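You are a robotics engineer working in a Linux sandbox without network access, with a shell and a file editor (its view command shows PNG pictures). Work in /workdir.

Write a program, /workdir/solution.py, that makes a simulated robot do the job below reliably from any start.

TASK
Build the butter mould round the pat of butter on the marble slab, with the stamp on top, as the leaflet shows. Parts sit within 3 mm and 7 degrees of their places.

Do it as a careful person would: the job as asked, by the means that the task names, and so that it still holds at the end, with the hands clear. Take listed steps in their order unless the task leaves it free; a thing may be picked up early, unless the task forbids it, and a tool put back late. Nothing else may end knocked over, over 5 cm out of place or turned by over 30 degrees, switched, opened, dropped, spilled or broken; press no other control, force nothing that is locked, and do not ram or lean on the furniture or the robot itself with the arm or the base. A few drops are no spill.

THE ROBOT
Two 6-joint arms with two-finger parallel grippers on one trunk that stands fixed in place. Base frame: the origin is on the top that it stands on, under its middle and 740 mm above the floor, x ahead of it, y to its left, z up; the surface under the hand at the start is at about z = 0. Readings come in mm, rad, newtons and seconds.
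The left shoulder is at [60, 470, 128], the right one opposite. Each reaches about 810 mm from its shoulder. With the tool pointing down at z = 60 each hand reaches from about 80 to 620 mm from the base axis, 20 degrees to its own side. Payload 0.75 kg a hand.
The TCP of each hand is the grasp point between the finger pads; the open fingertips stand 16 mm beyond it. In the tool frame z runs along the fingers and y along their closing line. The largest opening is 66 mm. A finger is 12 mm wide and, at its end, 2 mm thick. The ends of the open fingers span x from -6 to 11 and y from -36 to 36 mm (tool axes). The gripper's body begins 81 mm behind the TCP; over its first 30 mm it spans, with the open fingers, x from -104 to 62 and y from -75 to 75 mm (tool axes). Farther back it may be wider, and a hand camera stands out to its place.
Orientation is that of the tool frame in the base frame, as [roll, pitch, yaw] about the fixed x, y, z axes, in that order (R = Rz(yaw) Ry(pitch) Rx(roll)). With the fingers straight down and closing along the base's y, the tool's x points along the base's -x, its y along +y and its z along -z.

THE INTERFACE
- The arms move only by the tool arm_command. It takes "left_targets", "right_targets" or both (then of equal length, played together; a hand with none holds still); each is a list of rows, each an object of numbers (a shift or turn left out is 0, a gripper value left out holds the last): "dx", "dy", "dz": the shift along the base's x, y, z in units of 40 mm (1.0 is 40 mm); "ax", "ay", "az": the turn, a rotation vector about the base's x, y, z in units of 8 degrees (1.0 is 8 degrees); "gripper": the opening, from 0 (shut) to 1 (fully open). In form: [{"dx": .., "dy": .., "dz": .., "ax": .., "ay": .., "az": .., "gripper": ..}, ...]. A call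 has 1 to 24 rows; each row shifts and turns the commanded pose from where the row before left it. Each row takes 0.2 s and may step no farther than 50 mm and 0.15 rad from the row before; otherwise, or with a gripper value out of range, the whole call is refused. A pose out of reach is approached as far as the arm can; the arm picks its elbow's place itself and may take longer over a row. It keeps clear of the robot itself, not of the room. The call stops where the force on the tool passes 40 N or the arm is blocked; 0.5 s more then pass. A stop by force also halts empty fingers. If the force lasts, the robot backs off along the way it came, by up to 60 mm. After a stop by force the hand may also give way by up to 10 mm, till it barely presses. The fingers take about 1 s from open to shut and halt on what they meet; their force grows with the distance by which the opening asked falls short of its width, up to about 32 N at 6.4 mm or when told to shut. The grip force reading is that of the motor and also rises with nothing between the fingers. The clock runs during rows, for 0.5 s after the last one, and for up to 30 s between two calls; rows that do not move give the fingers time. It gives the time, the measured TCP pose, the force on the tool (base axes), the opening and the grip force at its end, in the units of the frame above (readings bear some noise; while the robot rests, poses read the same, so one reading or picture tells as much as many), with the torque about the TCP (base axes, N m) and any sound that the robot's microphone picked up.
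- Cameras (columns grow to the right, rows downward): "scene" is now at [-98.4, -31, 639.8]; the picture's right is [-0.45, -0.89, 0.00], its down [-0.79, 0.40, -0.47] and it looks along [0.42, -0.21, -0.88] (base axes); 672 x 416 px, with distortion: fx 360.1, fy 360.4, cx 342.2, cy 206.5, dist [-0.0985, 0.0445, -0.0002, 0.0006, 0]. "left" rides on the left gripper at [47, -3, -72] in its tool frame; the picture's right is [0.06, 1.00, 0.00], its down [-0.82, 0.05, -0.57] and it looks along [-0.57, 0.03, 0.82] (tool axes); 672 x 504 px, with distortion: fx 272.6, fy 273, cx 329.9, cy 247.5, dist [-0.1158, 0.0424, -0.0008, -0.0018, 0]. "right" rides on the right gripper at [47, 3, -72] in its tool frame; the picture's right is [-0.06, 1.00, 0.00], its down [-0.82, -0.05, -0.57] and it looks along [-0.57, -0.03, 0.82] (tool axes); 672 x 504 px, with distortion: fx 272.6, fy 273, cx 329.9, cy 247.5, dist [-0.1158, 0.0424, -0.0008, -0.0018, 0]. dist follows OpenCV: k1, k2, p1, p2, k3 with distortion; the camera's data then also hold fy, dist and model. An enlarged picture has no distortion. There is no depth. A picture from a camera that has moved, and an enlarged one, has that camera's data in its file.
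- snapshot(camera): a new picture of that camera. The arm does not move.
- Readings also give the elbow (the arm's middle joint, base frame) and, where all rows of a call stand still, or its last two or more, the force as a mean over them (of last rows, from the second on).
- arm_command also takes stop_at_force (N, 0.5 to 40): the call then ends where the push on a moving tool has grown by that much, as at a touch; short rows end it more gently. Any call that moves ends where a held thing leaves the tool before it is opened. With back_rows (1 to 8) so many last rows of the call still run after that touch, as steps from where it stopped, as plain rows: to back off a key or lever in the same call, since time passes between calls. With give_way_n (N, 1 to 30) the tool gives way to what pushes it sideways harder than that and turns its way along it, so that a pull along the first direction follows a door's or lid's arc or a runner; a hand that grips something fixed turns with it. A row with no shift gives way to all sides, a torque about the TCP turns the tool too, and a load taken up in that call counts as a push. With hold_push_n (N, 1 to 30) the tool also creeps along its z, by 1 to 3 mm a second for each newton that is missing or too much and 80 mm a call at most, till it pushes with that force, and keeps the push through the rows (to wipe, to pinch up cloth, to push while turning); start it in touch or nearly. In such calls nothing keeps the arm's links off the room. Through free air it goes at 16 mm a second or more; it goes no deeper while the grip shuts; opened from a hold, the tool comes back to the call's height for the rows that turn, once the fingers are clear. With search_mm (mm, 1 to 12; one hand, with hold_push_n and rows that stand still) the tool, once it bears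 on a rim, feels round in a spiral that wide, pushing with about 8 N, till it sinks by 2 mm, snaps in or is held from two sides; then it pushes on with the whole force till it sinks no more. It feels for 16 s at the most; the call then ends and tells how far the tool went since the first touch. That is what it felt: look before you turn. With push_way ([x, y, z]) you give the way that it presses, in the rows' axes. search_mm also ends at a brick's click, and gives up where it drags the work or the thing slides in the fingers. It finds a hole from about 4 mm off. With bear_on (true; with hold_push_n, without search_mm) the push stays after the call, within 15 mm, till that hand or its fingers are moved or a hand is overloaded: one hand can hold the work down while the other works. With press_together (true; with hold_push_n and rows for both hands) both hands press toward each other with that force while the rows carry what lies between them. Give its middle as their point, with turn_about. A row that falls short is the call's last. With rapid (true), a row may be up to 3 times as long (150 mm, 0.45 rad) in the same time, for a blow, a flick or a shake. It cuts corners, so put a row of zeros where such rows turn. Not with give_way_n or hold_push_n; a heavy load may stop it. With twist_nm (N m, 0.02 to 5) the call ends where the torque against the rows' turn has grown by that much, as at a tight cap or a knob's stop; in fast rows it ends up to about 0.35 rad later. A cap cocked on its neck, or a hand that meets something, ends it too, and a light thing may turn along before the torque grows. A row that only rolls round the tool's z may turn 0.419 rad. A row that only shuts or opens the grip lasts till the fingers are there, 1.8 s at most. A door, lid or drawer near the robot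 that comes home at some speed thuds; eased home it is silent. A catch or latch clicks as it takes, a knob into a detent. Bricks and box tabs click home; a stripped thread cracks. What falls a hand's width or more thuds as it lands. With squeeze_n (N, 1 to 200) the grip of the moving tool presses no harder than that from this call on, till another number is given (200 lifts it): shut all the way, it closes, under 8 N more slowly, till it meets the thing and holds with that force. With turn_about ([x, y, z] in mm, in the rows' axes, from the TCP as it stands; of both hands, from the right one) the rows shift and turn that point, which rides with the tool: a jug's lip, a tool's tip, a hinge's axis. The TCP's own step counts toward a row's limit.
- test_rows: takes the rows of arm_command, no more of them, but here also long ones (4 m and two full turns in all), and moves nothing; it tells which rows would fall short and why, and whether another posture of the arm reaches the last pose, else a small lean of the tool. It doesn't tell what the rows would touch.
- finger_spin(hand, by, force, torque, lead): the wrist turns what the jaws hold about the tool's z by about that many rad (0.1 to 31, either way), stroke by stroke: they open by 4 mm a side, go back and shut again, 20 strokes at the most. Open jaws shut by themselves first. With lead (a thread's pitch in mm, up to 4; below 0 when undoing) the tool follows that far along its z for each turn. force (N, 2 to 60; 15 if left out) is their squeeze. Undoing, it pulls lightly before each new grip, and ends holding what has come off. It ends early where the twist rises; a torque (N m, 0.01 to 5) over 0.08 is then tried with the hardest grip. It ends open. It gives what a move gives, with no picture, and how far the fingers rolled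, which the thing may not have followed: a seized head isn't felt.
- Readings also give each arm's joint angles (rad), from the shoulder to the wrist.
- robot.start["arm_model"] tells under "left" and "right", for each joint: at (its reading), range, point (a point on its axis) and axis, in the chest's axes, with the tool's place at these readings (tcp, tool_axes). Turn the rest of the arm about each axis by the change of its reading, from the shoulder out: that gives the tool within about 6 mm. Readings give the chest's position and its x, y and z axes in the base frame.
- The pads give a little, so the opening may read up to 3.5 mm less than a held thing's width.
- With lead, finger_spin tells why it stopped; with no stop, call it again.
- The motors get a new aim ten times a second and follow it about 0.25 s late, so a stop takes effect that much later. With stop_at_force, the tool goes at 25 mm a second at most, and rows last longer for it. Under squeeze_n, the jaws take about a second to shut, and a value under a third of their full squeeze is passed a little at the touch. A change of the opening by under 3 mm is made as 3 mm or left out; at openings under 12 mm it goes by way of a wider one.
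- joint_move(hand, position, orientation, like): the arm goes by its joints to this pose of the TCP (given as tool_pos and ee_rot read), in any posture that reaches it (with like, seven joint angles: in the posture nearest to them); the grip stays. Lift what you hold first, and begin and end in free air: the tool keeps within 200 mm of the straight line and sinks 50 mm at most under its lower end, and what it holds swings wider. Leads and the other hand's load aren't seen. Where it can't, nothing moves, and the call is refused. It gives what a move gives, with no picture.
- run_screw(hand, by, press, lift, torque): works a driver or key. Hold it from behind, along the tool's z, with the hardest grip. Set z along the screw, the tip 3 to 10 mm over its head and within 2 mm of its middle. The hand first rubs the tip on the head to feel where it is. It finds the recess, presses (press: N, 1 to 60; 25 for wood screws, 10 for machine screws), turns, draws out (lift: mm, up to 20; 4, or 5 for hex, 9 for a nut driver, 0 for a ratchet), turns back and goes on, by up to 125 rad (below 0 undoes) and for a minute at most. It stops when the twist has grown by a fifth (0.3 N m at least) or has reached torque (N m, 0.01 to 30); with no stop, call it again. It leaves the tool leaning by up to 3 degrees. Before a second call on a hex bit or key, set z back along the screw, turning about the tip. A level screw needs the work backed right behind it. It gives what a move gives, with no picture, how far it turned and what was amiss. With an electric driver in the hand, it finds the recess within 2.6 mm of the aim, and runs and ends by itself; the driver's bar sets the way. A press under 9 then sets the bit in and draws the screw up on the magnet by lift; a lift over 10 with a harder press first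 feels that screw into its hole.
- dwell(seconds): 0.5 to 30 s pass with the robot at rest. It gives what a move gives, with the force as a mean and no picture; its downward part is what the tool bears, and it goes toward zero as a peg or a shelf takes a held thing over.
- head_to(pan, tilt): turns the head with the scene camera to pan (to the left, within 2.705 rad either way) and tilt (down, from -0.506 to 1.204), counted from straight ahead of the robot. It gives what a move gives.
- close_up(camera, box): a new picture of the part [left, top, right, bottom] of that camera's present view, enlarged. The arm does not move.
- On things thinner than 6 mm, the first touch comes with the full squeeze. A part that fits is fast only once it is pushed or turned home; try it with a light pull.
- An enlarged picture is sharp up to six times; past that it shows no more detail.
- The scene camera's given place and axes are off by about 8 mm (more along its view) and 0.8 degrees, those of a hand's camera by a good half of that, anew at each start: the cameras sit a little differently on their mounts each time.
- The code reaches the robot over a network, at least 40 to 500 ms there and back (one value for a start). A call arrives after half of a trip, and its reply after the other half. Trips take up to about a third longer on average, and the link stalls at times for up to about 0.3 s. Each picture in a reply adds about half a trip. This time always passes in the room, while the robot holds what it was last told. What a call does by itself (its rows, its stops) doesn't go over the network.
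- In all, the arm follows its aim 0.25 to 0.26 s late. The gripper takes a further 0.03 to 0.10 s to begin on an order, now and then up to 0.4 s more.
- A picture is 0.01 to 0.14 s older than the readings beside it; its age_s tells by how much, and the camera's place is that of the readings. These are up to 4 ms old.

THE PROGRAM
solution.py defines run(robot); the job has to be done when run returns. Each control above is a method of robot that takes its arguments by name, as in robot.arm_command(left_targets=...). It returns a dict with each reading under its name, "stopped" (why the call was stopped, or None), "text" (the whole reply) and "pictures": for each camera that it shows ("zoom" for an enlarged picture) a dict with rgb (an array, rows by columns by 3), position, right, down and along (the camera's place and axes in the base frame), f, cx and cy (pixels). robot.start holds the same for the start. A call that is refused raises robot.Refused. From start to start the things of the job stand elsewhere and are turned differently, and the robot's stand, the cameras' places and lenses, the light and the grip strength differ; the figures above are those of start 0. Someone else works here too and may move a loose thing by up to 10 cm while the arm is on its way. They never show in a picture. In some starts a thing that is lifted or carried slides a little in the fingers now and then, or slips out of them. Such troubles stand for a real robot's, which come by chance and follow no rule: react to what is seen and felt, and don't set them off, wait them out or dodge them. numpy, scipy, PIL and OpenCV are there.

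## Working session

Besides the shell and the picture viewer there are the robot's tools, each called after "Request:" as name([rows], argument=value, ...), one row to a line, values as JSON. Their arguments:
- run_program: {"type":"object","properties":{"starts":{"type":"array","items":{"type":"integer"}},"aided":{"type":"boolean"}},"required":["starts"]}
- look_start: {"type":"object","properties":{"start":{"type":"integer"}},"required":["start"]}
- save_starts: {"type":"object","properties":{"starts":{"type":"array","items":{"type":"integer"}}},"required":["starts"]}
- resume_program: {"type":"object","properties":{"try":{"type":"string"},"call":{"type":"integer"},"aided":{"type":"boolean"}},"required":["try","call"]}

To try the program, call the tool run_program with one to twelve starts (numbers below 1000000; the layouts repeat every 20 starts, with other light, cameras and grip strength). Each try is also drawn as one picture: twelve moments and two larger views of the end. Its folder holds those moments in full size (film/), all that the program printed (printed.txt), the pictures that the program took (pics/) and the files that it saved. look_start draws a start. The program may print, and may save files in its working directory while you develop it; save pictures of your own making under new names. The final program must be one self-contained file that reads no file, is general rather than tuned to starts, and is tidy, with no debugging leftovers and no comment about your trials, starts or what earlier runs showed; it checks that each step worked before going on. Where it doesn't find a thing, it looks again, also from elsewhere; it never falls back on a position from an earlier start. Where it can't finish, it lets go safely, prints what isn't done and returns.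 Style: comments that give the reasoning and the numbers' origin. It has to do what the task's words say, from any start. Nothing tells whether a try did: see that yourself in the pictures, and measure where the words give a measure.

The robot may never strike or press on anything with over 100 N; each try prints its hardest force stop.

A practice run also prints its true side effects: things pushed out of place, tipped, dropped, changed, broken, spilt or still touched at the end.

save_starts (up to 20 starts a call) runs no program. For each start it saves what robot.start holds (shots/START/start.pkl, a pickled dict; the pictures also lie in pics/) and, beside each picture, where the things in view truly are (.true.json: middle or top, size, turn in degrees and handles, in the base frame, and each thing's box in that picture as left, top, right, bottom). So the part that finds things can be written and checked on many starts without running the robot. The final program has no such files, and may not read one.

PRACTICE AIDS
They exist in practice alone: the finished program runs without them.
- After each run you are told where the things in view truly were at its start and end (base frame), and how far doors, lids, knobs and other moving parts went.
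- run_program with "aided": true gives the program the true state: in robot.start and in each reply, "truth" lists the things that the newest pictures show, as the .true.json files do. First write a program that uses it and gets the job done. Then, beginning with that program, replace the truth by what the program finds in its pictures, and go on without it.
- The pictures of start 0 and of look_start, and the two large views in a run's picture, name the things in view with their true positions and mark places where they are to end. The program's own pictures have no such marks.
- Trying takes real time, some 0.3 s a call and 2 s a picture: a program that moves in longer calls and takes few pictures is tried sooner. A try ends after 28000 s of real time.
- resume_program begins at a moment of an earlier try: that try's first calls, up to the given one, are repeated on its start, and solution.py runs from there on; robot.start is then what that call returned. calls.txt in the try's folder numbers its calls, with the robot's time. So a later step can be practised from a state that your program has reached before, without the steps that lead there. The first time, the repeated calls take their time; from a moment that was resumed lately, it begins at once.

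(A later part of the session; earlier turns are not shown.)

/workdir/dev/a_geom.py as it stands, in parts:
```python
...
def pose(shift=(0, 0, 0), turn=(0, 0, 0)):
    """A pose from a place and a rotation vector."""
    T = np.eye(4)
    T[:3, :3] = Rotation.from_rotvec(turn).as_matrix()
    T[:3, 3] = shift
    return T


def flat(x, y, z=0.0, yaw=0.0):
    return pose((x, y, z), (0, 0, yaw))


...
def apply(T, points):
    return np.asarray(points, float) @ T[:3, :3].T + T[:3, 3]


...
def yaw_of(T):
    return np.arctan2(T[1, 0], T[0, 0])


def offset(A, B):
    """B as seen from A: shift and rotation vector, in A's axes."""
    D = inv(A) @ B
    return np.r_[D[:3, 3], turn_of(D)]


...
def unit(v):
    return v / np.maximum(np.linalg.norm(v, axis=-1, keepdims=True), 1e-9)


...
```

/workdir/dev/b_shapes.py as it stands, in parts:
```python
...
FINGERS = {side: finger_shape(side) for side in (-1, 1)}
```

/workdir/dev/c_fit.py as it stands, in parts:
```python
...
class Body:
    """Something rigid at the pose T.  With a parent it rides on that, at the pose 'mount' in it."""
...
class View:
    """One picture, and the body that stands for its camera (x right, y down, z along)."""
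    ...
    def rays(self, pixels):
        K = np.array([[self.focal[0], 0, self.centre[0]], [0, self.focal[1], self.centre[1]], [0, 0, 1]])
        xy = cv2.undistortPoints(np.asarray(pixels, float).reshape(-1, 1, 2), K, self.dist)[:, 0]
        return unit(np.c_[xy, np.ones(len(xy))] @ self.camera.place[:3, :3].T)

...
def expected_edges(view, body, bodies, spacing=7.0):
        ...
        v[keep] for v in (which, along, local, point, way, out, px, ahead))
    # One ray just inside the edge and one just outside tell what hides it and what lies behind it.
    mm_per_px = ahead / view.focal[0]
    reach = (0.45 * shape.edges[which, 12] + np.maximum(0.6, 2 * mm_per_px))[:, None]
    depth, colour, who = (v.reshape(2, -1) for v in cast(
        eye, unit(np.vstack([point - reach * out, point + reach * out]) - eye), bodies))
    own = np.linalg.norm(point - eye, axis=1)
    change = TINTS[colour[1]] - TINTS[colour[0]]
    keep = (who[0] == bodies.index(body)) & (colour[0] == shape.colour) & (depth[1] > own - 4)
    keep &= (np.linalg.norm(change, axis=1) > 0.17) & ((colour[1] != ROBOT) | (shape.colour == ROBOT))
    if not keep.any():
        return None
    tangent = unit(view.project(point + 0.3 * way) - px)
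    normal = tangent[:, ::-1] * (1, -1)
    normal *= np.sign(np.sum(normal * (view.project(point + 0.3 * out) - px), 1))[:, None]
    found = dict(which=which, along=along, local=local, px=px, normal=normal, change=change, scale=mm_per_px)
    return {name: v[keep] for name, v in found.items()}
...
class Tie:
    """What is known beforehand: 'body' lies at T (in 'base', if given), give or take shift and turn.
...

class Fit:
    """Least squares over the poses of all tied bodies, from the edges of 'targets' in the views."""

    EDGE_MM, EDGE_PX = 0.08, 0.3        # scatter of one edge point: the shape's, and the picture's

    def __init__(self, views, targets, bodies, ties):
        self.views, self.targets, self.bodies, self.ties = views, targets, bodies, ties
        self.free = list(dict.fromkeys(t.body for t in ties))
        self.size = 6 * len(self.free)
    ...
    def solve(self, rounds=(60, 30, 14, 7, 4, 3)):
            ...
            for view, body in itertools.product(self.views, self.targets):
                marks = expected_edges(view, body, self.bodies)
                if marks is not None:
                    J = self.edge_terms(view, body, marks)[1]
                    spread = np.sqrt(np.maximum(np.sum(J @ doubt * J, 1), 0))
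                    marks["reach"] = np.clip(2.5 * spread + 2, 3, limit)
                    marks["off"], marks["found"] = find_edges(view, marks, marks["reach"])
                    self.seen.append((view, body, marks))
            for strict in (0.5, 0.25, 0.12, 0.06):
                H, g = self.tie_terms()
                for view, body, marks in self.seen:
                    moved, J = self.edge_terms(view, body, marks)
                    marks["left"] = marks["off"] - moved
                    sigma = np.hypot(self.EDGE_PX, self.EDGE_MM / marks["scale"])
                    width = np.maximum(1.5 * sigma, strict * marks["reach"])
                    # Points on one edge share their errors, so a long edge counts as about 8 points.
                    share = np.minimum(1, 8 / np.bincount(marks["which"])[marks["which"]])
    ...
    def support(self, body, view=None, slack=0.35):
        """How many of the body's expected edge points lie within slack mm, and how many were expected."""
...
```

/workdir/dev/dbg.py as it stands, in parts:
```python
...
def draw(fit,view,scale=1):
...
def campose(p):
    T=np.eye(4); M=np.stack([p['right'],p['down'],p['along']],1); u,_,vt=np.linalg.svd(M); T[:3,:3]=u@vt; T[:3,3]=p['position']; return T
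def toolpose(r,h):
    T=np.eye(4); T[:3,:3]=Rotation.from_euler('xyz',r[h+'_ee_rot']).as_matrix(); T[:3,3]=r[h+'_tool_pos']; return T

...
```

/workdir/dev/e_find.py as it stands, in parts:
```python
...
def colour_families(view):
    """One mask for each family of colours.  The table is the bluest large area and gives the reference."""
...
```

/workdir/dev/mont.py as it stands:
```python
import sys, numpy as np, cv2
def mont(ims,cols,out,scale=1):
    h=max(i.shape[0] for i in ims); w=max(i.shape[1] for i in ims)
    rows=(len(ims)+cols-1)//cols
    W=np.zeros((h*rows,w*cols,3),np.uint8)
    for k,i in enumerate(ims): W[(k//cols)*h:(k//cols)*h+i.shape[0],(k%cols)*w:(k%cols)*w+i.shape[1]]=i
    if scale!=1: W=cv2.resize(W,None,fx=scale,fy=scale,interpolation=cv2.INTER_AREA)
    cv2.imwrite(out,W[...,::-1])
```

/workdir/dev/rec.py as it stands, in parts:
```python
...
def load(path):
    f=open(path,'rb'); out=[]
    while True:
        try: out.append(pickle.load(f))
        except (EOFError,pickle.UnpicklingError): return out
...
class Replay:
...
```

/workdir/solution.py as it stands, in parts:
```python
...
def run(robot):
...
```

View /workdir/start0/pics/000_scene.png

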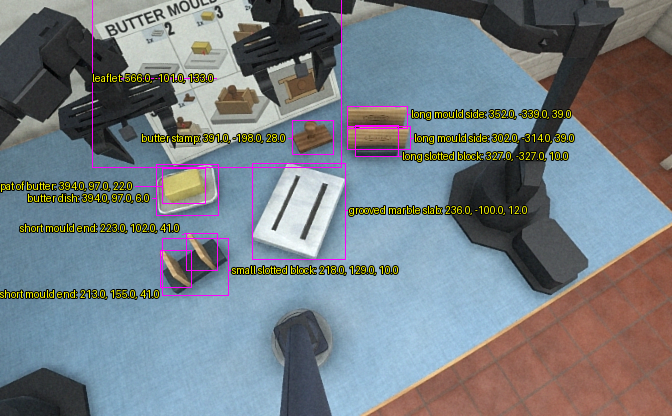

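```bash
cd /workdir; ls runs/007_start0 runs/007_start0/*/ | head -60; cat runs/007_start*/printed.txt; nproc; free -g
```

```text
runs/007_start0:
calls.txt
film
film.png
pics
printed.txt
rec.pkl
solution.py

runs/007_start0/film/:
00_0s.png
01_6s.png
02_6s.png
03_10s.png
04_11s.png
05_11s.png
06_16s.png
07_16s.png
08_22s.png
09_26s.png
10_26s.png
11_28s.png

runs/007_start0/pics/:
000_left.json
000_left.png
000_right.json
000_right.png
000_scene.json
000_scene.png
002_left.json
002_left.png
005_right.json
005_right.png
008_scene.json
008_scene.png
009_scene.json
009_scene.png
010_zoom.json
010_zoom.png
012_zoom.json
012_zoom.png
013_zoom.json
013_zoom.png
014_zoom.json
014_zoom.png
015_zoom.json
015_zoom.png
016_zoom.json
016_zoom.png
017_zoom.json
017_zoom.png
019_zoom.json
019_zoom.png
020_zoom.json
020_zoom.png
021_zoom.json
021_zoom.png
022_zoom.json
022_zoom.png
left True [-2.51  2.96 -0.82 -0.77 -0.24  0.22] [ 14.66 -10.13 -22.9  -12.67  26.47  15.83]
right True [ 6.23 -2.1  -2.68 -0.13  0.02  0.14] [-8.46 -7.54 -5.43  0.    9.22 -6.85]
[0. 0.]
[0. 0.]
[('leaflet', array([562., -92.]), -89, (0, 0)), ('pat of butter', array([385., 104.]), 84, (73, 83)), ('stamp', array([ 383., -191.]), 89, (75, 75)), ('dish', array([385., 104.]), 84, (0, 0))]
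41.81791830062866
left True [-3.04  0.78  1.14 -0.65 -0.16  0.03] [ 4.78 -8.59  0.01  0.   -1.23 -0.6 ]
right True [-2.79  2.82  5.65 -0.74  0.25  0.1 ] [ 0.89 -6.45 -8.32  0.    4.92  1.28]
[ 2.11 96.52]
[  2.72 166.7 ]
[('leaflet', array([490., -26.]), -85, (0, 0)), ('slab', array([169.,  37.]), 87, (417, 417)), ('long block', array([ 197., -165.]), 68, (33, 52)), ('long side', array([ 223., -175.]), -112, (68, 75)), ('long side', array([ 171., -154.]), -112, (80, 86)), ('small block', array([ 70., 247.]), 115, (82, 98)), ('short end', array([ 81., 222.]), 115, (46, 46)), ('short end', array([ 58., 271.]), 115, (49, 49)), ('pat of butter', array([260., 214.]), 92, (93, 101)), ('stamp', array([304.,  40.]), 133, (92, 93)), ('dish', array([260., 214.]), 92, (0, 0))]
35.36308193206787
left True [ 4.15  2.03  8.17 -0.33 -0.05 -0.25] [  8.99  -1.91 -11.66  -7.64   6.75   9.48]
right False [0. 0. 0. 0. 0. 0.] [-23.08 -10.34 -12.39   0.    13.3  -17.36]
[0. 0.]
[0. 0.]
[('stamp', array([ 150., -210.]), 103, (98, 100)), ('dish', array([0., 0.]), 0, (0, 0))]
46.4863383769989
left True [-0.65 -0.1   2.52 -0.36 -0.13  0.33] [ 23.94  -3.28 -16.41   0.    18.29  24.07]
right True [-1.65  0.04 -2.02 -0.47  0.14 -0.27] [ -5.67  -6.35 -12.35   0.    13.99  -7.98]
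[0. 0.]
[0. 0.]
[('slab', array([396., -63.]), 92, (346, 347)), ('small block', array([274., 106.]), 75, (63, 72)), ('short end', array([267.,  80.]), 75, (54, 54)), ('short end', array([281., 132.]), 75, (64, 64)), ('pat of butter', array([419., 144.]), 88, (77, 93)), ('stamp', array([ 152., -169.]), 47, (83, 83)), ('dish', array([419., 144.]), 88, (0, 0))]
36.38500690460205
2
               total        used        free      shared  buff/cache   available
Mem:               3           0           3           0           0           3
Swap:              0           0           0
```

```bash
cd /workdir; cat > /tmp/t1.py <<'E'
import sys; sys.path.insert(0,'/workdir/dev')
from g_world import *
from rec import *
from dbg import *
ims=[]
for s in (0,3,8,18):
    L=load(f'runs/007_start{s}/rec.pkl')
    pics=[r['pictures']['scene'] for n,k,r in L if n=='snapshot' and k['camera']=='scene']
    p=pics[1]; head=Body('h',T=campose(p)); v=View(p,head)
    m=colour_families(v)
    col=np.array([(80,120,200),(240,240,240),(20,20,20),(150,90,30),(250,230,0)])
    ims+=[v.rgb.astype(np.uint8), col[np.argmax(m,0)].astype(np.uint8)]
mont(ims,2,'/tmp/a.png')
E
python /tmp/t1.py
```

```text
(no output)
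```

View /tmp/a.png

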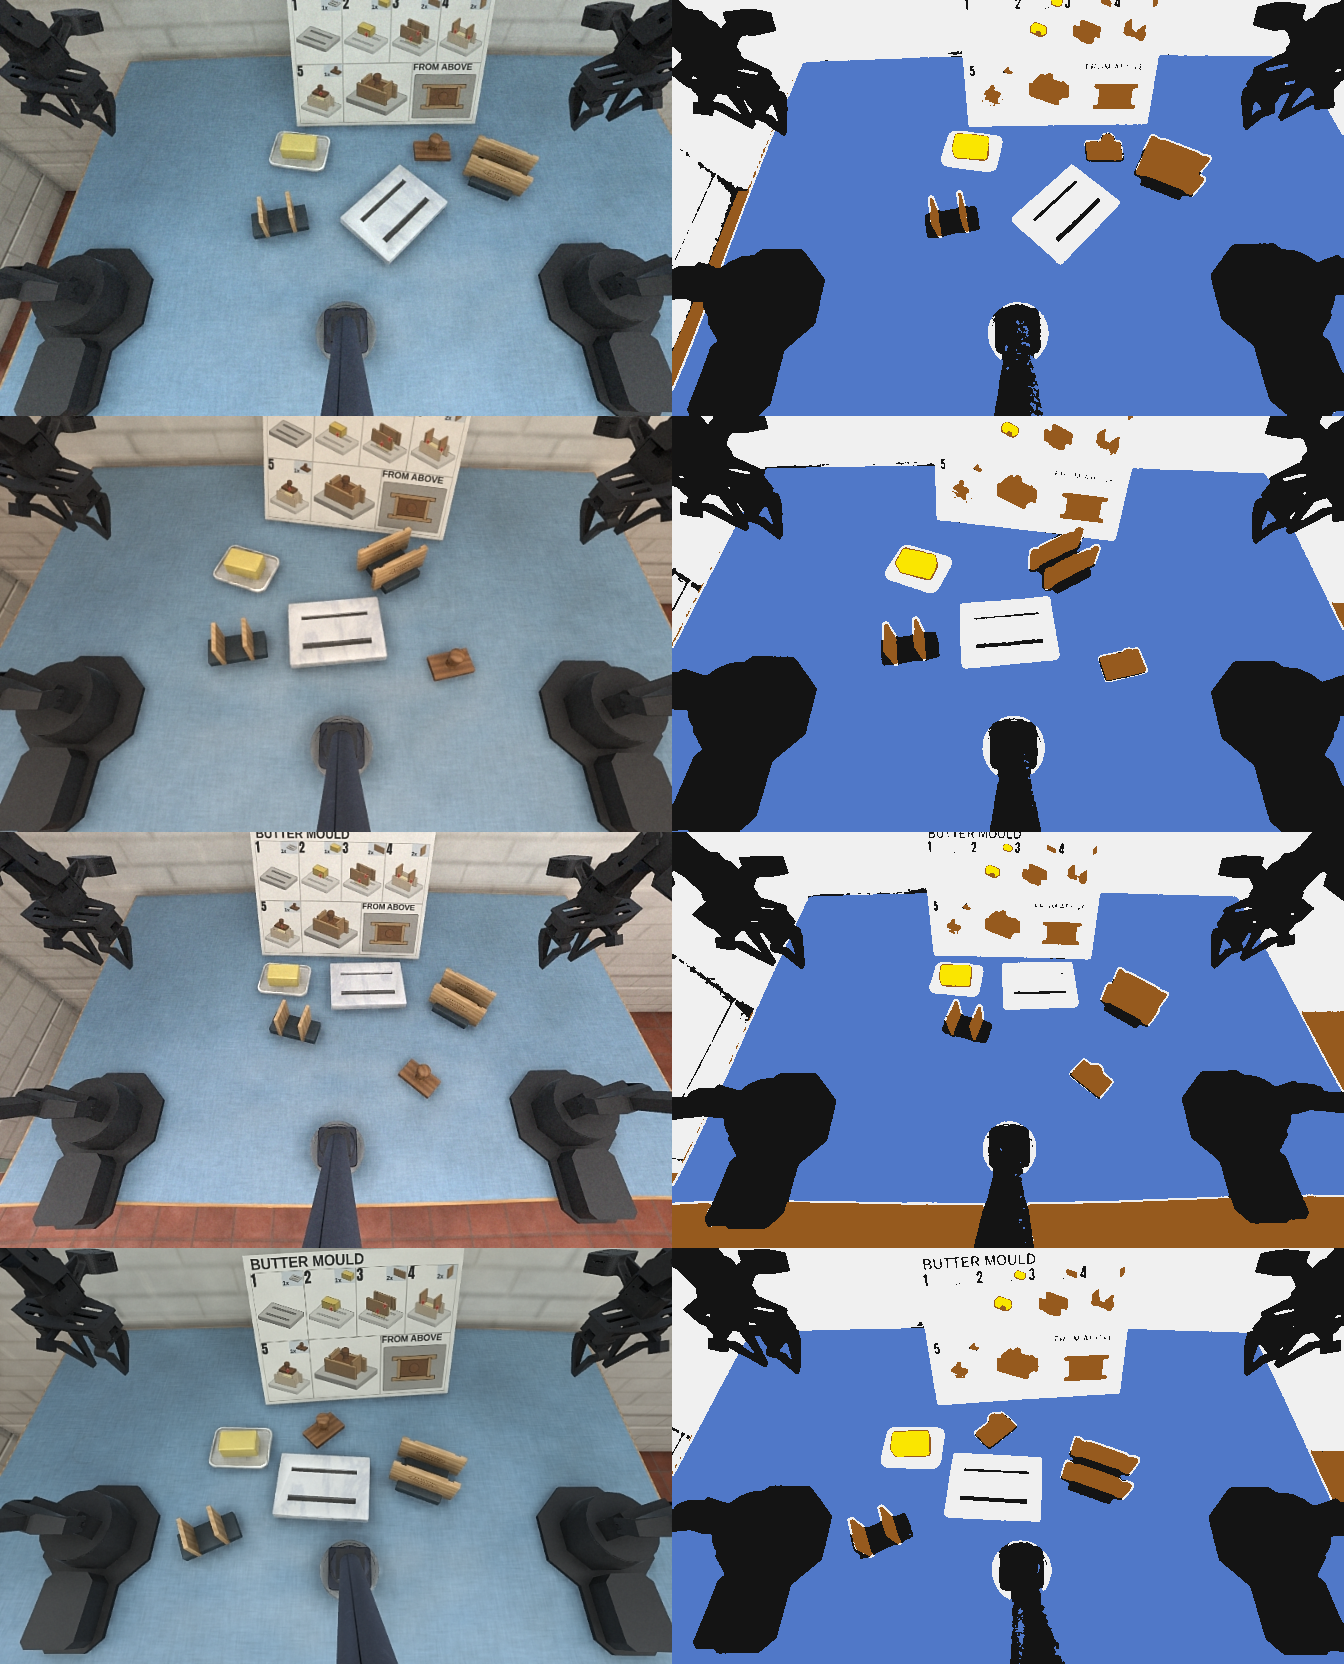

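```bash
cd /workdir; cat > /tmp/t2.py <<'E'
import sys; sys.path.insert(0,'/workdir/dev')
from g_world import *
import g_world
from rec import *
from dbg import *
np.set_printoptions(precision=2,suppress=True,linewidth=170)
ims=[]
o=Fit.solve
def solve(self,*a,**k):
    r=o(self,*a,**k)
    print([(b.name,self.support(b,None,1.0)) for b in self.targets])
    ims.append(draw(self,self.views[0])); return r
Fit.solve=solve
oc=g_world.candidates
def cand(*a,**k):
    r=oc(*a,**k); print('cand',[(round(s,2),T[:2,3].round(),round(yaw_of(T)/DEG)) for s,T in r]); return r
g_world.candidates=cand
sys.path.insert(0,'/workdir'); import solution
solution.Rec=lambda r:r
s=int(sys.argv[1])
try: solution.run(Replay(f'runs/007_start{s}/rec.pkl'))
except End as e: print(e)
mont(ims[:16],4,'/tmp/a.png',0.7)
E
python /tmp/t2.py 3
```

```text
[('left finger', (54, 60)), ('left finger', (54, 55))]
left True [ 4.15  2.03  8.17 -0.33 -0.05 -0.25] [  8.99  -1.91 -11.66  -7.64   6.75   9.48]
[('right finger', (63, 63)), ('right finger', (33, 61))]
right False [0. 0. 0. 0. 0. 0.] [-23.08 -10.34 -12.39   0.    13.3  -17.36]
cand [(0.9, array([507., -33.]), -98), (0.84, array([503., -71.]), -98)]
[('leaflet', (8, 10))]
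[('leaflet', (1, 10))]
cand [(0.73, array([225.,  14.]), 96), (0.61, array([228.,  -3.]), 96), (0.41, array([222.,  17.]), 112), (0.37, array([273.,  18.]), 96), (0.36, array([203.,  38.]), 6), (0.36, array([205., -18.]), 6)]
[('slab', (125, 262))]
[('slab', (125, 262))]
[('slab', (125, 262))]
[('slab', (126, 263))]
[('slab', (126, 263))]
[('slab', (126, 263))]
cand [(0.88, array([ 389., -104.]), 122), (0.47, array([199., 211.]), 22), (0.43, array([ 341., -133.]), 122), (0.35, array([605., -10.]), 154), (0.34, array([ 569., -166.]), 176), (0.34, array([ 570., -167.]), -6)]
[('long block', (35, 47)), ('long side', (18, 70)), ('long side', (53, 71))]
[('long block', (35, 47)), ('long side', (18, 70)), ('long side', (53, 71))]
[('long block', (35, 47)), ('long side', (18, 70)), ('long side', (53, 71))]
[('long block', (6, 79)), ('long side', (9, 58)), ('long side', (3, 57))]
[('long block', (15, 56)), ('long side', (15, 56)), ('long side', (15, 57))]
[('long block', (4, 83)), ('long side', (1, 60)), ('long side', (6, 59))]
cand [(0.83, array([188., 206.]), 104), (0.68, array([373., -78.]), 34), (0.6, array([377., -82.]), 18), (0.59, array([ 403., -124.]), 18), (0.5, array([598., -10.]), 38), (0.47, array([199., 153.]), 104)]
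[('small block', (47, 102)), ('short end', (48, 50)), ('short end', (15, 52))]
[('small block', (47, 102)), ('short end', (48, 50)), ('short end', (15, 52))]
[('small block', (55, 103)), ('short end', (21, 50)), ('short end', (37, 52))]
[('small block', (1, 60)), ('short end', (15, 48)), ('short end', (24, 48))]
[('small block', (1, 59)), ('short end', (15, 48)), ('short end', (18, 48))]
[('small block', (3, 63)), ('short end', (4, 47)), ('short end', (20, 48))]
[('small block', (5, 53)), ('short end', (14, 49)), ('short end', (5, 50))]
[('small block', (6, 50)), ('short end', (13, 49)), ('short end', (5, 50))]
[('small block', (15, 59)), ('short end', (0, 49)), ('short end', (17, 49))]
[('small block', (7, 55)), ('short end', (4, 50)), ('short end', (22, 50))]
[('small block', (3, 47)), ('short end', (2, 50)), ('short end', (17, 51))]
[('small block', (13, 62)), ('short end', (2, 48)), ('short end', (8, 48))]
[('small block', (15, 50)), ('short end', (0, 46)), ('short end', (5, 49))]
[('small block', (10, 47)), ('short end', (1, 42)), ('short end', (5, 49))]
[('small block', (11, 52)), ('short end', (6, 50)), ('short end', (8, 50))]
[('small block', (19, 103)), ('short end', (0, 50)), ('short end', (48, 50))]
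[('small block', (19, 103)), ('short end', (0, 50)), ('short end', (48, 50))]
[('small block', (19, 103)), ('short end', (0, 50)), ('short end', (48, 50))]
cand [(0.87, array([388., 215.]), 70), (0.68, array([390., 226.]), 74), (0.61, array([389., 202.]), 92), (0.55, array([392., 236.]), 82), (0.49, array([371., 200.]), 4)]
[('pat of butter', (43, 81))]
[('pat of butter', (42, 81))]
[('pat of butter', (43, 82))]
[('pat of butter', (46, 81))]
[('pat of butter', (46, 82))]
[('pat of butter', (46, 81))]
[('pat of butter', (45, 83))]
[('pat of butter', (41, 83))]
[('pat of butter', (12, 83))]
[('pat of butter', (22, 82))]
[('pat of butter', (21, 82))]
[('pat of butter', (8, 84))]
[('pat of butter', (33, 82))]
[('pat of butter', (31, 82))]
[('pat of butter', (1, 80))]
cand [(0.88, array([ 158., -208.]), 102), (0.75, array([ 564., -169.]), 82), (0.73, array([620.,  -5.]), 52), (0.65, array([631.,  -2.]), 124), (0.6, array([ 455., -105.]), 126), (0.57, array([ 399., -136.]), 132)]
[('stamp', (61, 96))]
[('stamp', (99, 100))]
cand [(0.91, array([488., -31.]), -98), (0.84, array([484., -72.]), -98)]
[('leaflet', (11, 11))]
[('leaflet', (0, 11))]
[0. 0.]
[0. 0.]
[('stamp', array([ 150., -210.]), 103, (98, 100)), ('dish', array([0., 0.]), 0, (0, 0))]
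13.143143653869629
```

View /tmp/a.png

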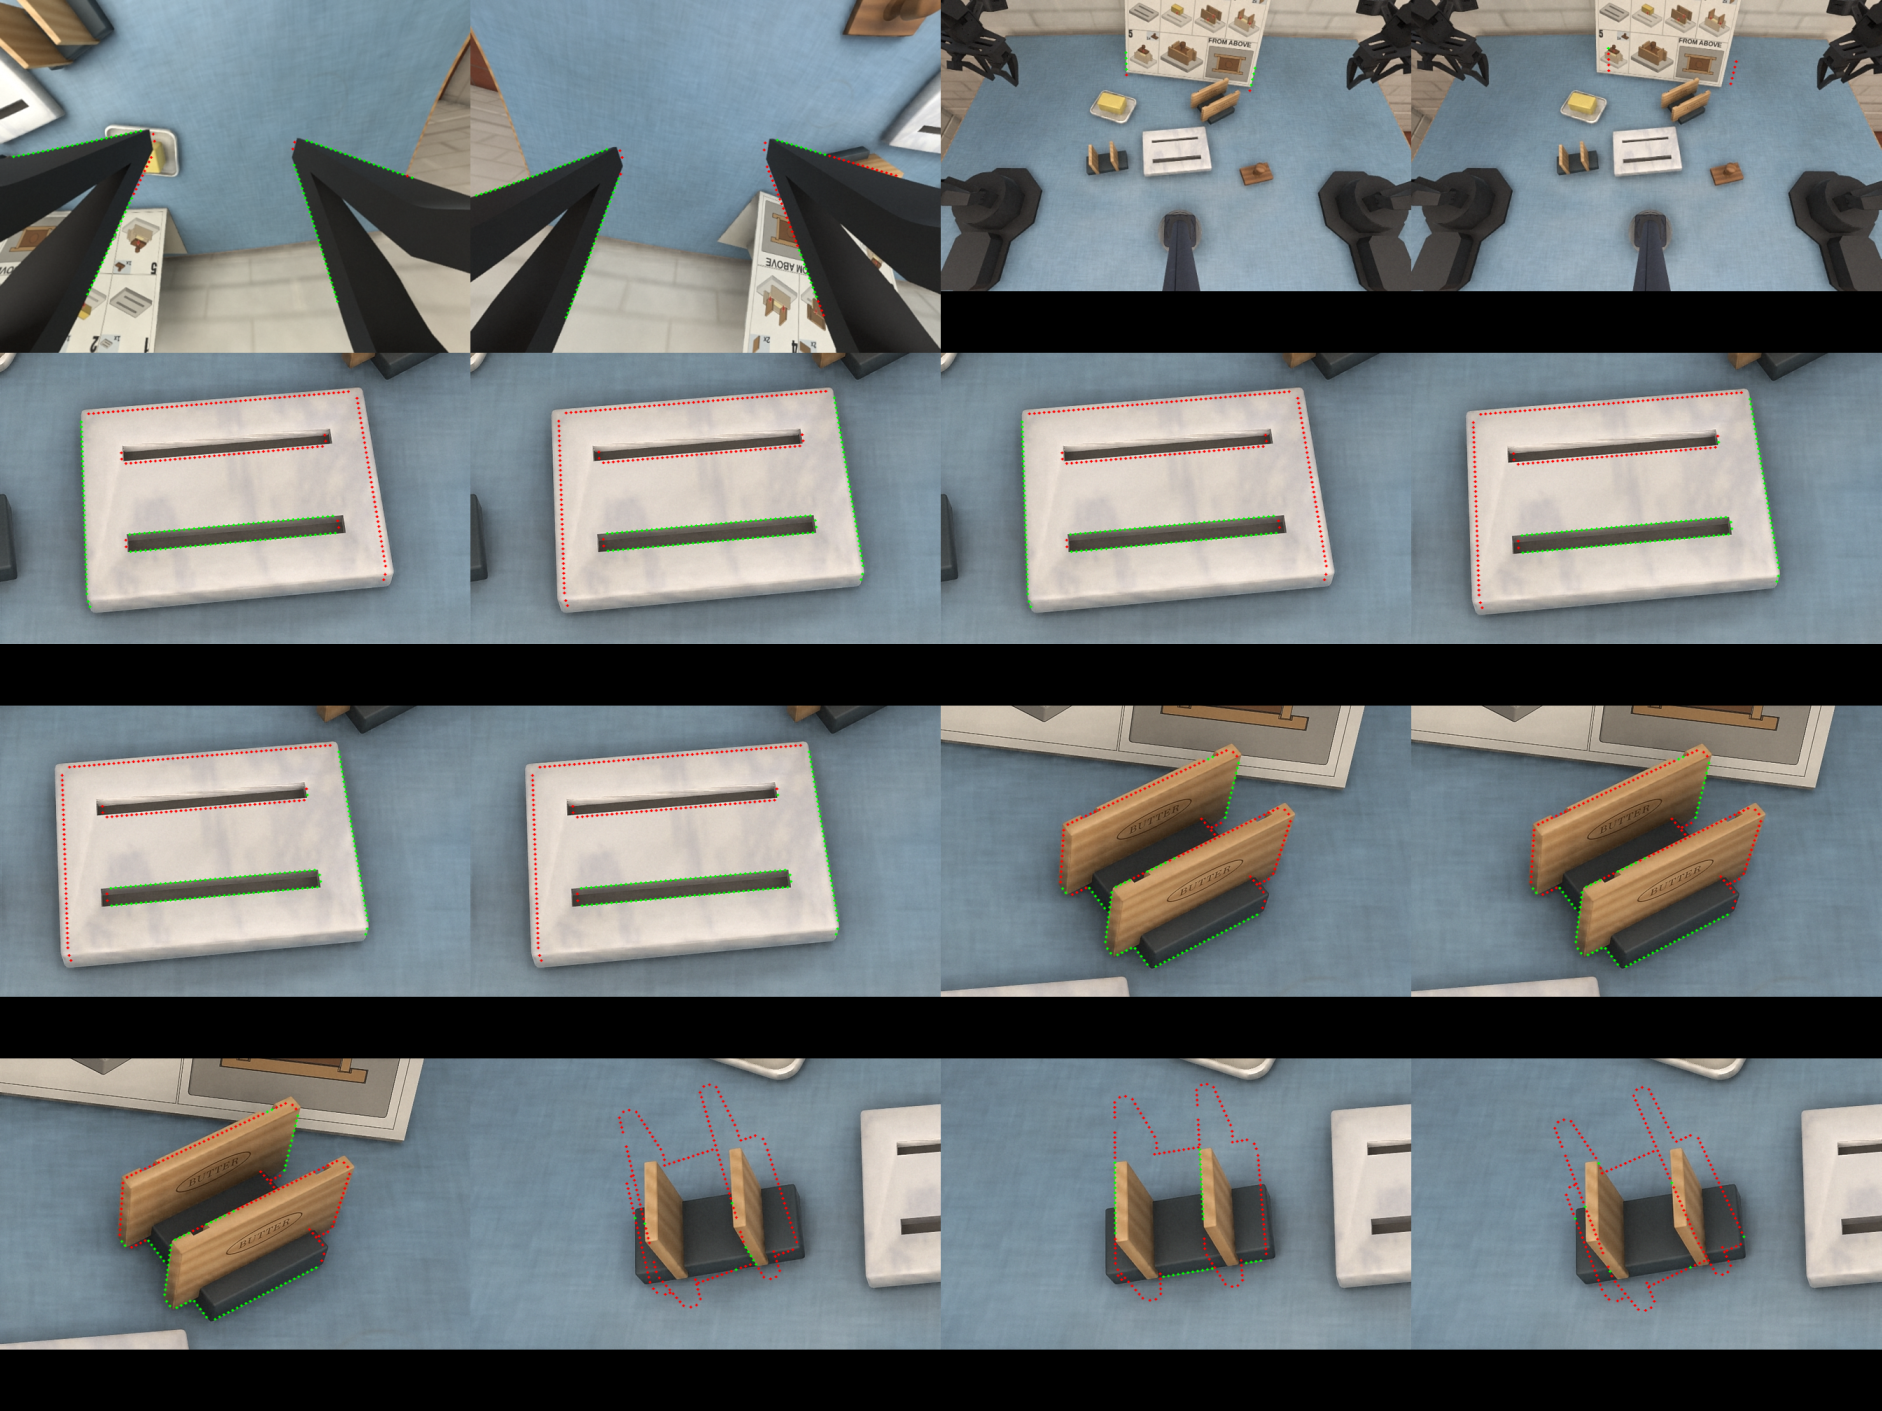

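```bash
cd /workdir; python - <<'E'
import re
p='dev/c_fit.py'; s=open(p).read()
s=s.replace("(depth[1] > own - 4)","(depth[1] > own - 3 - 2 * reach[:, 0])")
s=s.replace("for strict in (0.5, 0.25, 0.12, 0.06):","for strict in STRICT:")
s=s.replace("class Fit:","STRICT = (0.6, 0.35, 0.2, 0.12)\n\n\nclass Fit:")
open(p,'w').write(s)
E
cat > /tmp/t3.py <<'E'
import sys; sys.path.insert(0,'/workdir/dev')
from g_world import *
from dbg import *
import pickle, c_fit
np.set_printoptions(precision=2,suppress=True,linewidth=170)
D=[]
for s in range(20):
    st=pickle.load(open(f'shots/{s}/start.pkl','rb'))
    for h in('left','right'):
        m=inv(toolpose(st,h))@campose(st['pictures'][h]); D.append((s,h,m,st['pictures'][h],st[h+'_width']))
print([round(d[4],1) for d in D])
def one(d,F):
    s,h,m,p,w=d
    fs=[Body('f',F[k],T=flat(0,k*w/2)) for k in(-1,1)]
    c=Body('c',T=m.copy()); v=View(p,c)
    fit=Fit([v],fs,fs,[Tie(c,m,(4,4,6),0.5)]).solve((50,35,20,12,7,4,3))
    return fit,fs,offset(m,c.T)*[1,1,1,57.3,57.3,57.3],v
if __name__=='__main__':
  O=[];ims=[]
  for d in D:
    fit,fs,o,v=one(d,FINGERS); O.append(o); print(d[:2],[fit.support(f) for f in fs],o)
    im=draw(fit,v,3)[3*130:3*330,3*150:3*520]; ims.append(im)
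  O=np.array(O); print(O.mean(0),O.std(0)); mont(ims[:6],2,'/tmp/a.png',0.8)
E
python /tmp/t3.py
```

```text
[66.1, 66.1, 66.0, 66.0, 66.0, 66.0, 66.1, 66.1, 66.0, 66.0, 65.9, 65.9, 65.9, 65.9, 66.0, 66.0, 66.0, 66.0, 66.0, 66.0, 65.9, 65.9, 66.0, 66.0, 65.9, 65.9, 65.9, 65.9, 66.0, 66.0, 66.1, 66.1, 66.1, 66.1, 66.0, 66.0, 66.0, 66.0, 66.0, 66.0]
(0, 'left') [(43, 48), (45, 47)] [-2.89  2.88 -1.31 -0.96 -0.09  0.2 ]
(0, 'right') [(46, 49), (40, 46)] [ 6.19 -2.18 -2.58 -0.16  0.01  0.1 ]
(1, 'left') [(39, 51), (48, 48)] [ 1.38  5.05  2.15 -0.75  0.07  0.12]
(1, 'right') [(38, 48), (43, 48)] [ 0.25  1.65 -1.14 -0.91 -0.35  0.22]
(2, 'left') [(42, 57), (53, 55)] [ 0.33  1.91  6.89 -0.46 -0.04 -0.13]
(2, 'right') [(22, 42), (37, 43)] [-0.72  2.76 -7.34 -0.58 -0.28  0.63]
(3, 'left') [(43, 60), (53, 55)] [ 4.16  1.99  8.11 -0.4  -0.08 -0.27]
(3, 'right') [(54, 63), (59, 61)] [ 4.2  -2.59 11.33 -0.67 -0.14 -0.34]
(4, 'left') [(30, 45), (42, 44)] [-2.13  0.51 -6.3  -0.54 -0.22 -0.06]
(4, 'right') [(44, 44), (39, 44)] [ 0.27  0.94 -7.02 -0.73  0.02 -0.09]
(5, 'left') [(25, 46), (45, 46)] [-2.63  4.29 -2.21 -0.39 -0.55 -0.19]
(5, 'right') [(46, 48), (41, 47)] [ 1.59 -0.24 -2.37 -0.55 -0.11  0.13]
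(6, 'left') [(36, 47), (46, 48)] [-3.    0.69 -2.04 -0.46  0.04  0.31]
(6, 'right') [(25, 43), (40, 43)] [ 0.68  3.76 -7.05 -0.63 -0.1  -0.3 ]
(7, 'left') [(40, 48), (44, 48)] [-3.82 -2.95 -1.81 -0.54 -0.02  0.13]
(7, 'right') [(21, 47), (39, 48)] [-0.68 -0.73 -2.09 -0.55 -0.49 -0.13]
(8, 'left') [(47, 52), (48, 50)] [-0.68 -0.17  2.5  -0.43 -0.11  0.35]
(8, 'right') [(42, 46), (26, 48)] [-1.74  0.23 -2.58 -0.47  0.32 -0.13]
(9, 'left') [(51, 53), (47, 52)] [-0.24  1.59  3.14 -0.43  0.04  0.22]
(9, 'right') [(44, 44), (22, 43)] [ 0.55  1.52 -7.16 -0.25  0.28 -0.21]
(10, 'left') [(42, 43), (42, 44)] [-2.39  3.53 -6.43 -1.06  0.   -0.36]
(10, 'right') [(40, 44), (40, 44)] [-0.42  2.83 -5.6  -0.69 -0.02 -0.06]
(11, 'left') [(49, 50), (46, 50)] [-3.38  3.94  1.89 -0.91  0.15  0.02]
(11, 'right') [(41, 48), (37, 51)] [-4.93  3.52  0.57 -0.96 -0.14  0.15]
(12, 'left') [(46, 47), (40, 47)] [-3.42  0.19 -3.09 -0.77 -0.15 -0.03]
(12, 'right') [(30, 42), (36, 42)] [ 0.01  3.27 -8.68 -0.56 -0.29  0.46]
(13, 'left') [(43, 43), (40, 43)] [ 0.06 -1.08 -8.39 -0.67  0.03 -0.31]
(13, 'right') [(42, 44), (44, 44)] [ 1.54  8.18 -5.02 -1.01  0.1  -0.16]
(14, 'left') [(37, 42), (40, 40)] [ 1.67  5.82 -9.05 -0.82 -0.02 -0.19]
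(14, 'right') [(35, 49), (44, 50)] [ 0.77  5.96  1.89 -1.26 -0.39  0.47]
(15, 'left') [(44, 46), (42, 44)] [-1.39  4.73 -4.35 -0.64  0.15  0.3 ]
(15, 'right') [(45, 53), (46, 54)] [ 1.5  -1.23  3.92 -0.71 -0.08 -0.12]
(16, 'left') [(40, 42), (40, 42)] [-2.39  4.3  -8.42 -1.09  0.11 -0.15]
(16, 'right') [(31, 44), (36, 44)] [-0.17  5.97 -4.81 -0.86 -0.16 -0.37]
(17, 'left') [(43, 47), (42, 47)] [-4.19  0.03 -2.26 -0.73 -0.16  0.6 ]
(17, 'right') [(33, 44), (44, 44)] [-0.29  4.81 -5.51 -1.07 -0.51  0.35]
(18, 'left') [(38, 49), (48, 50)] [-3.58  0.7   0.67 -0.84  0.1   0.02]
(18, 'right') [(50, 53), (37, 55)] [-2.97  2.61  6.06 -0.85  0.33  0.14]
(19, 'left') [(26, 46), (41, 44)] [ 1.57  0.77 -6.42 -0.52  0.13 -0.1 ]
(19, 'right') [(44, 48), (46, 48)] [-0.02  3.69 -0.26 -0.93 -0.07 -0.3 ]
[-0.53  2.09 -2.05 -0.7  -0.07  0.02] [2.38 2.53 4.9  0.24 0.21 0.26]
```

View /tmp/a.png

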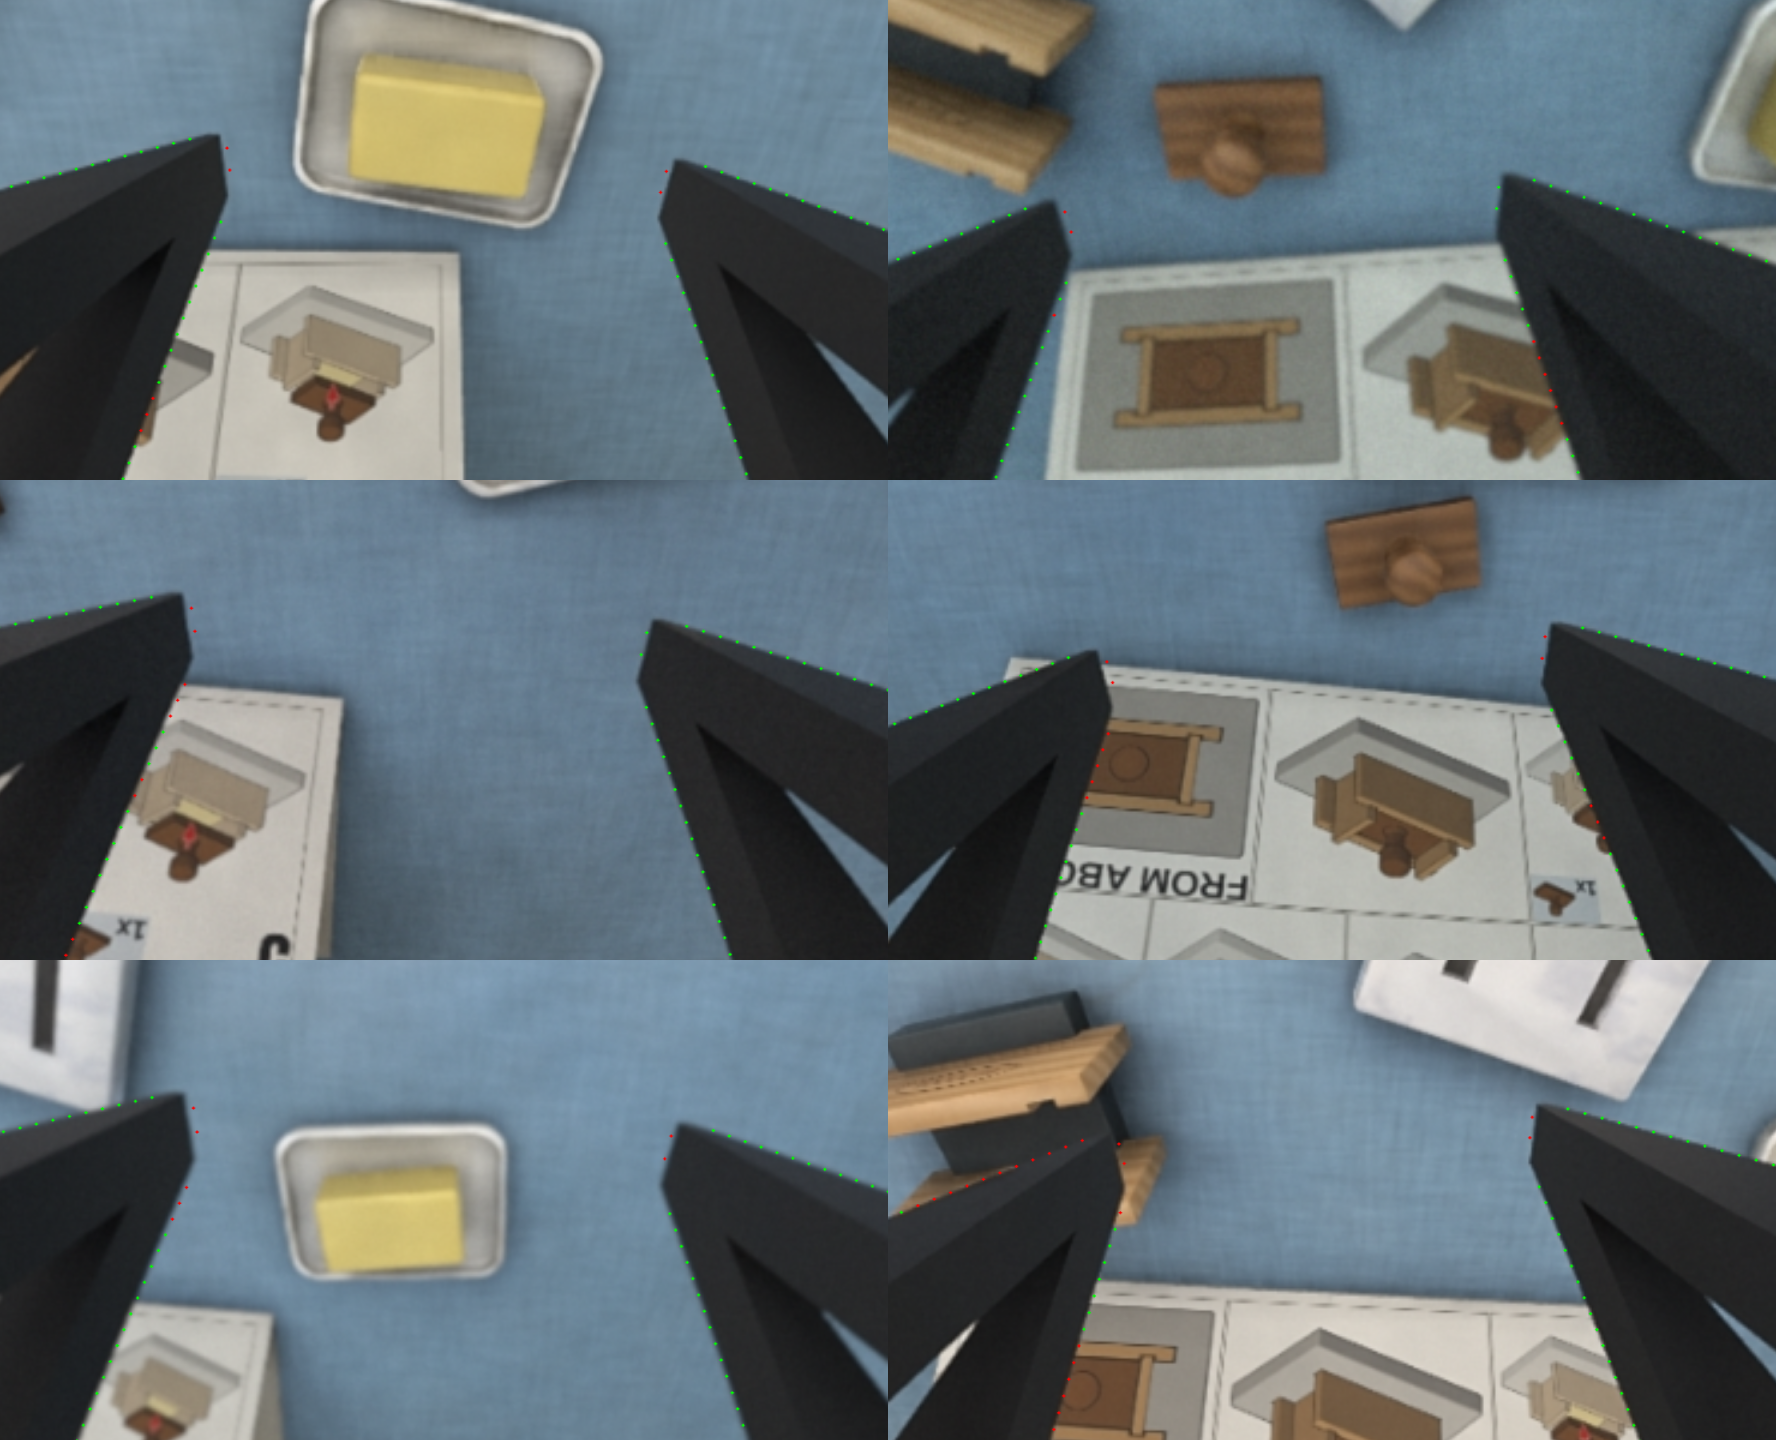

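```bash
cd /workdir; cat > /tmp/t4.py <<'E'
import sys; sys.path.insert(0,'/tmp')
from t3 import *
from scipy.optimize import least_squares
from scipy.sparse import lil_matrix
obs=[];O=[]
for d in D:
    fit,fs,o,v=one(d,FINGERS); fit.solve((6,)); O.append(offset(d[2],v.camera.T))
    rows=[]
    for vv,b,m in fit.seen:
        k=(-1,1)[fs.index(b)]; ok=m['found']&(np.abs(m['left'])<4)
        px=m['px']+m['off'][:,None]*m['normal']
        r=v.rays(px[ok])@v.camera.T[:3,:3]
        rows+=[(k,w,*x) for w,x in zip(m['which'][ok],r)]
    obs.append(np.array(rows))
p0=np.array([6.2,2.0,15.2,19,22.2,-3.6,0.25,-25,6.0,0.25,6.2]); sp=np.array([1.5,1,0.7,3,3,1.5,0.4,3,3,0.4,1.5])
def edges(p):
    near,yo,tip,kx,ky,far,yi,rx,ry,yi2,near2=p
    return np.array([[(near,yo,tip),(kx,ky,-40)],[(far,yi,tip),(rx,ry,-60)],[(near,yi2,tip),(far,yi,tip)]])
def res(x):
    E=edges(x[:11]); out=[]
    for i,(d,o) in enumerate(zip(D,obs)):
        dd=x[11+6*i:17+6*i]; C=d[2]@pose(dd[:3],dd[3:])
        e=E[o[:,1].astype(int)].copy(); e[:,:,1]=(e[:,:,1]+33)*o[:,0:1]
        e=apply(inv(C),e); n=unit(np.cross(e[:,0],e[:,1])); r=np.sum(n*o[:,2:],1)*273/0.6
        out+=[np.sign(r)*np.sqrt(2*(np.sqrt(1+r*r)-1)),dd/np.r_[2.7,2.7,5,0.007,0.007,0.007]]
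    return np.r_[np.concatenate(out),(x[:11]-p0)/sp]
x0=np.r_[p0,np.ravel(O)]
r=least_squares(res,x0,x_scale=np.r_[sp,np.tile([1,1,1,.01,.01,.01],40)],max_nfev=25)
print(r.x[:11],np.sqrt(np.diag(np.linalg.inv(r.jac.T@r.jac)))[:11]); O=r.x[11:].reshape(-1,6)*[1,1,1,57.3,57.3,57.3]; print(O.mean(0),O.std(0),np.abs(O).max(0),np.sqrt(np.mean(r.fun**2)))
E
time python /tmp/t4.py | tail -3
```

```text
[66.1, 66.1, 66.0, 66.0, 66.0, 66.0, 66.1, 66.1, 66.0, 66.0, 65.9, 65.9, 65.9, 65.9, 66.0, 66.0, 66.0, 66.0, 66.0, 66.0, 65.9, 65.9, 66.0, 66.0, 65.9, 65.9, 65.9, 65.9, 66.0, 66.0, 66.1, 66.1, 66.1, 66.1, 66.0, 66.0, 66.0, 66.0, 66.0, 66.0]
[  8.25   2.45  15.6   20.18  23.79  -1.42  -0.12 -26.66   6.37  -0.08   6.2 ] [0.5  0.64 0.55 0.51 1.01 0.51 0.22 0.96 0.47 0.22 1.5 ]
[-0.59  0.34  0.07 -0.02 -0.02  0.04] [2.21 2.62 4.99 0.22 0.3  0.28] [ 5.8   6.72 13.76  0.49  0.69  0.67] 0.28170267869161614
real	0m8.669s
user	0m10.035s
sys	0m0.147s
```

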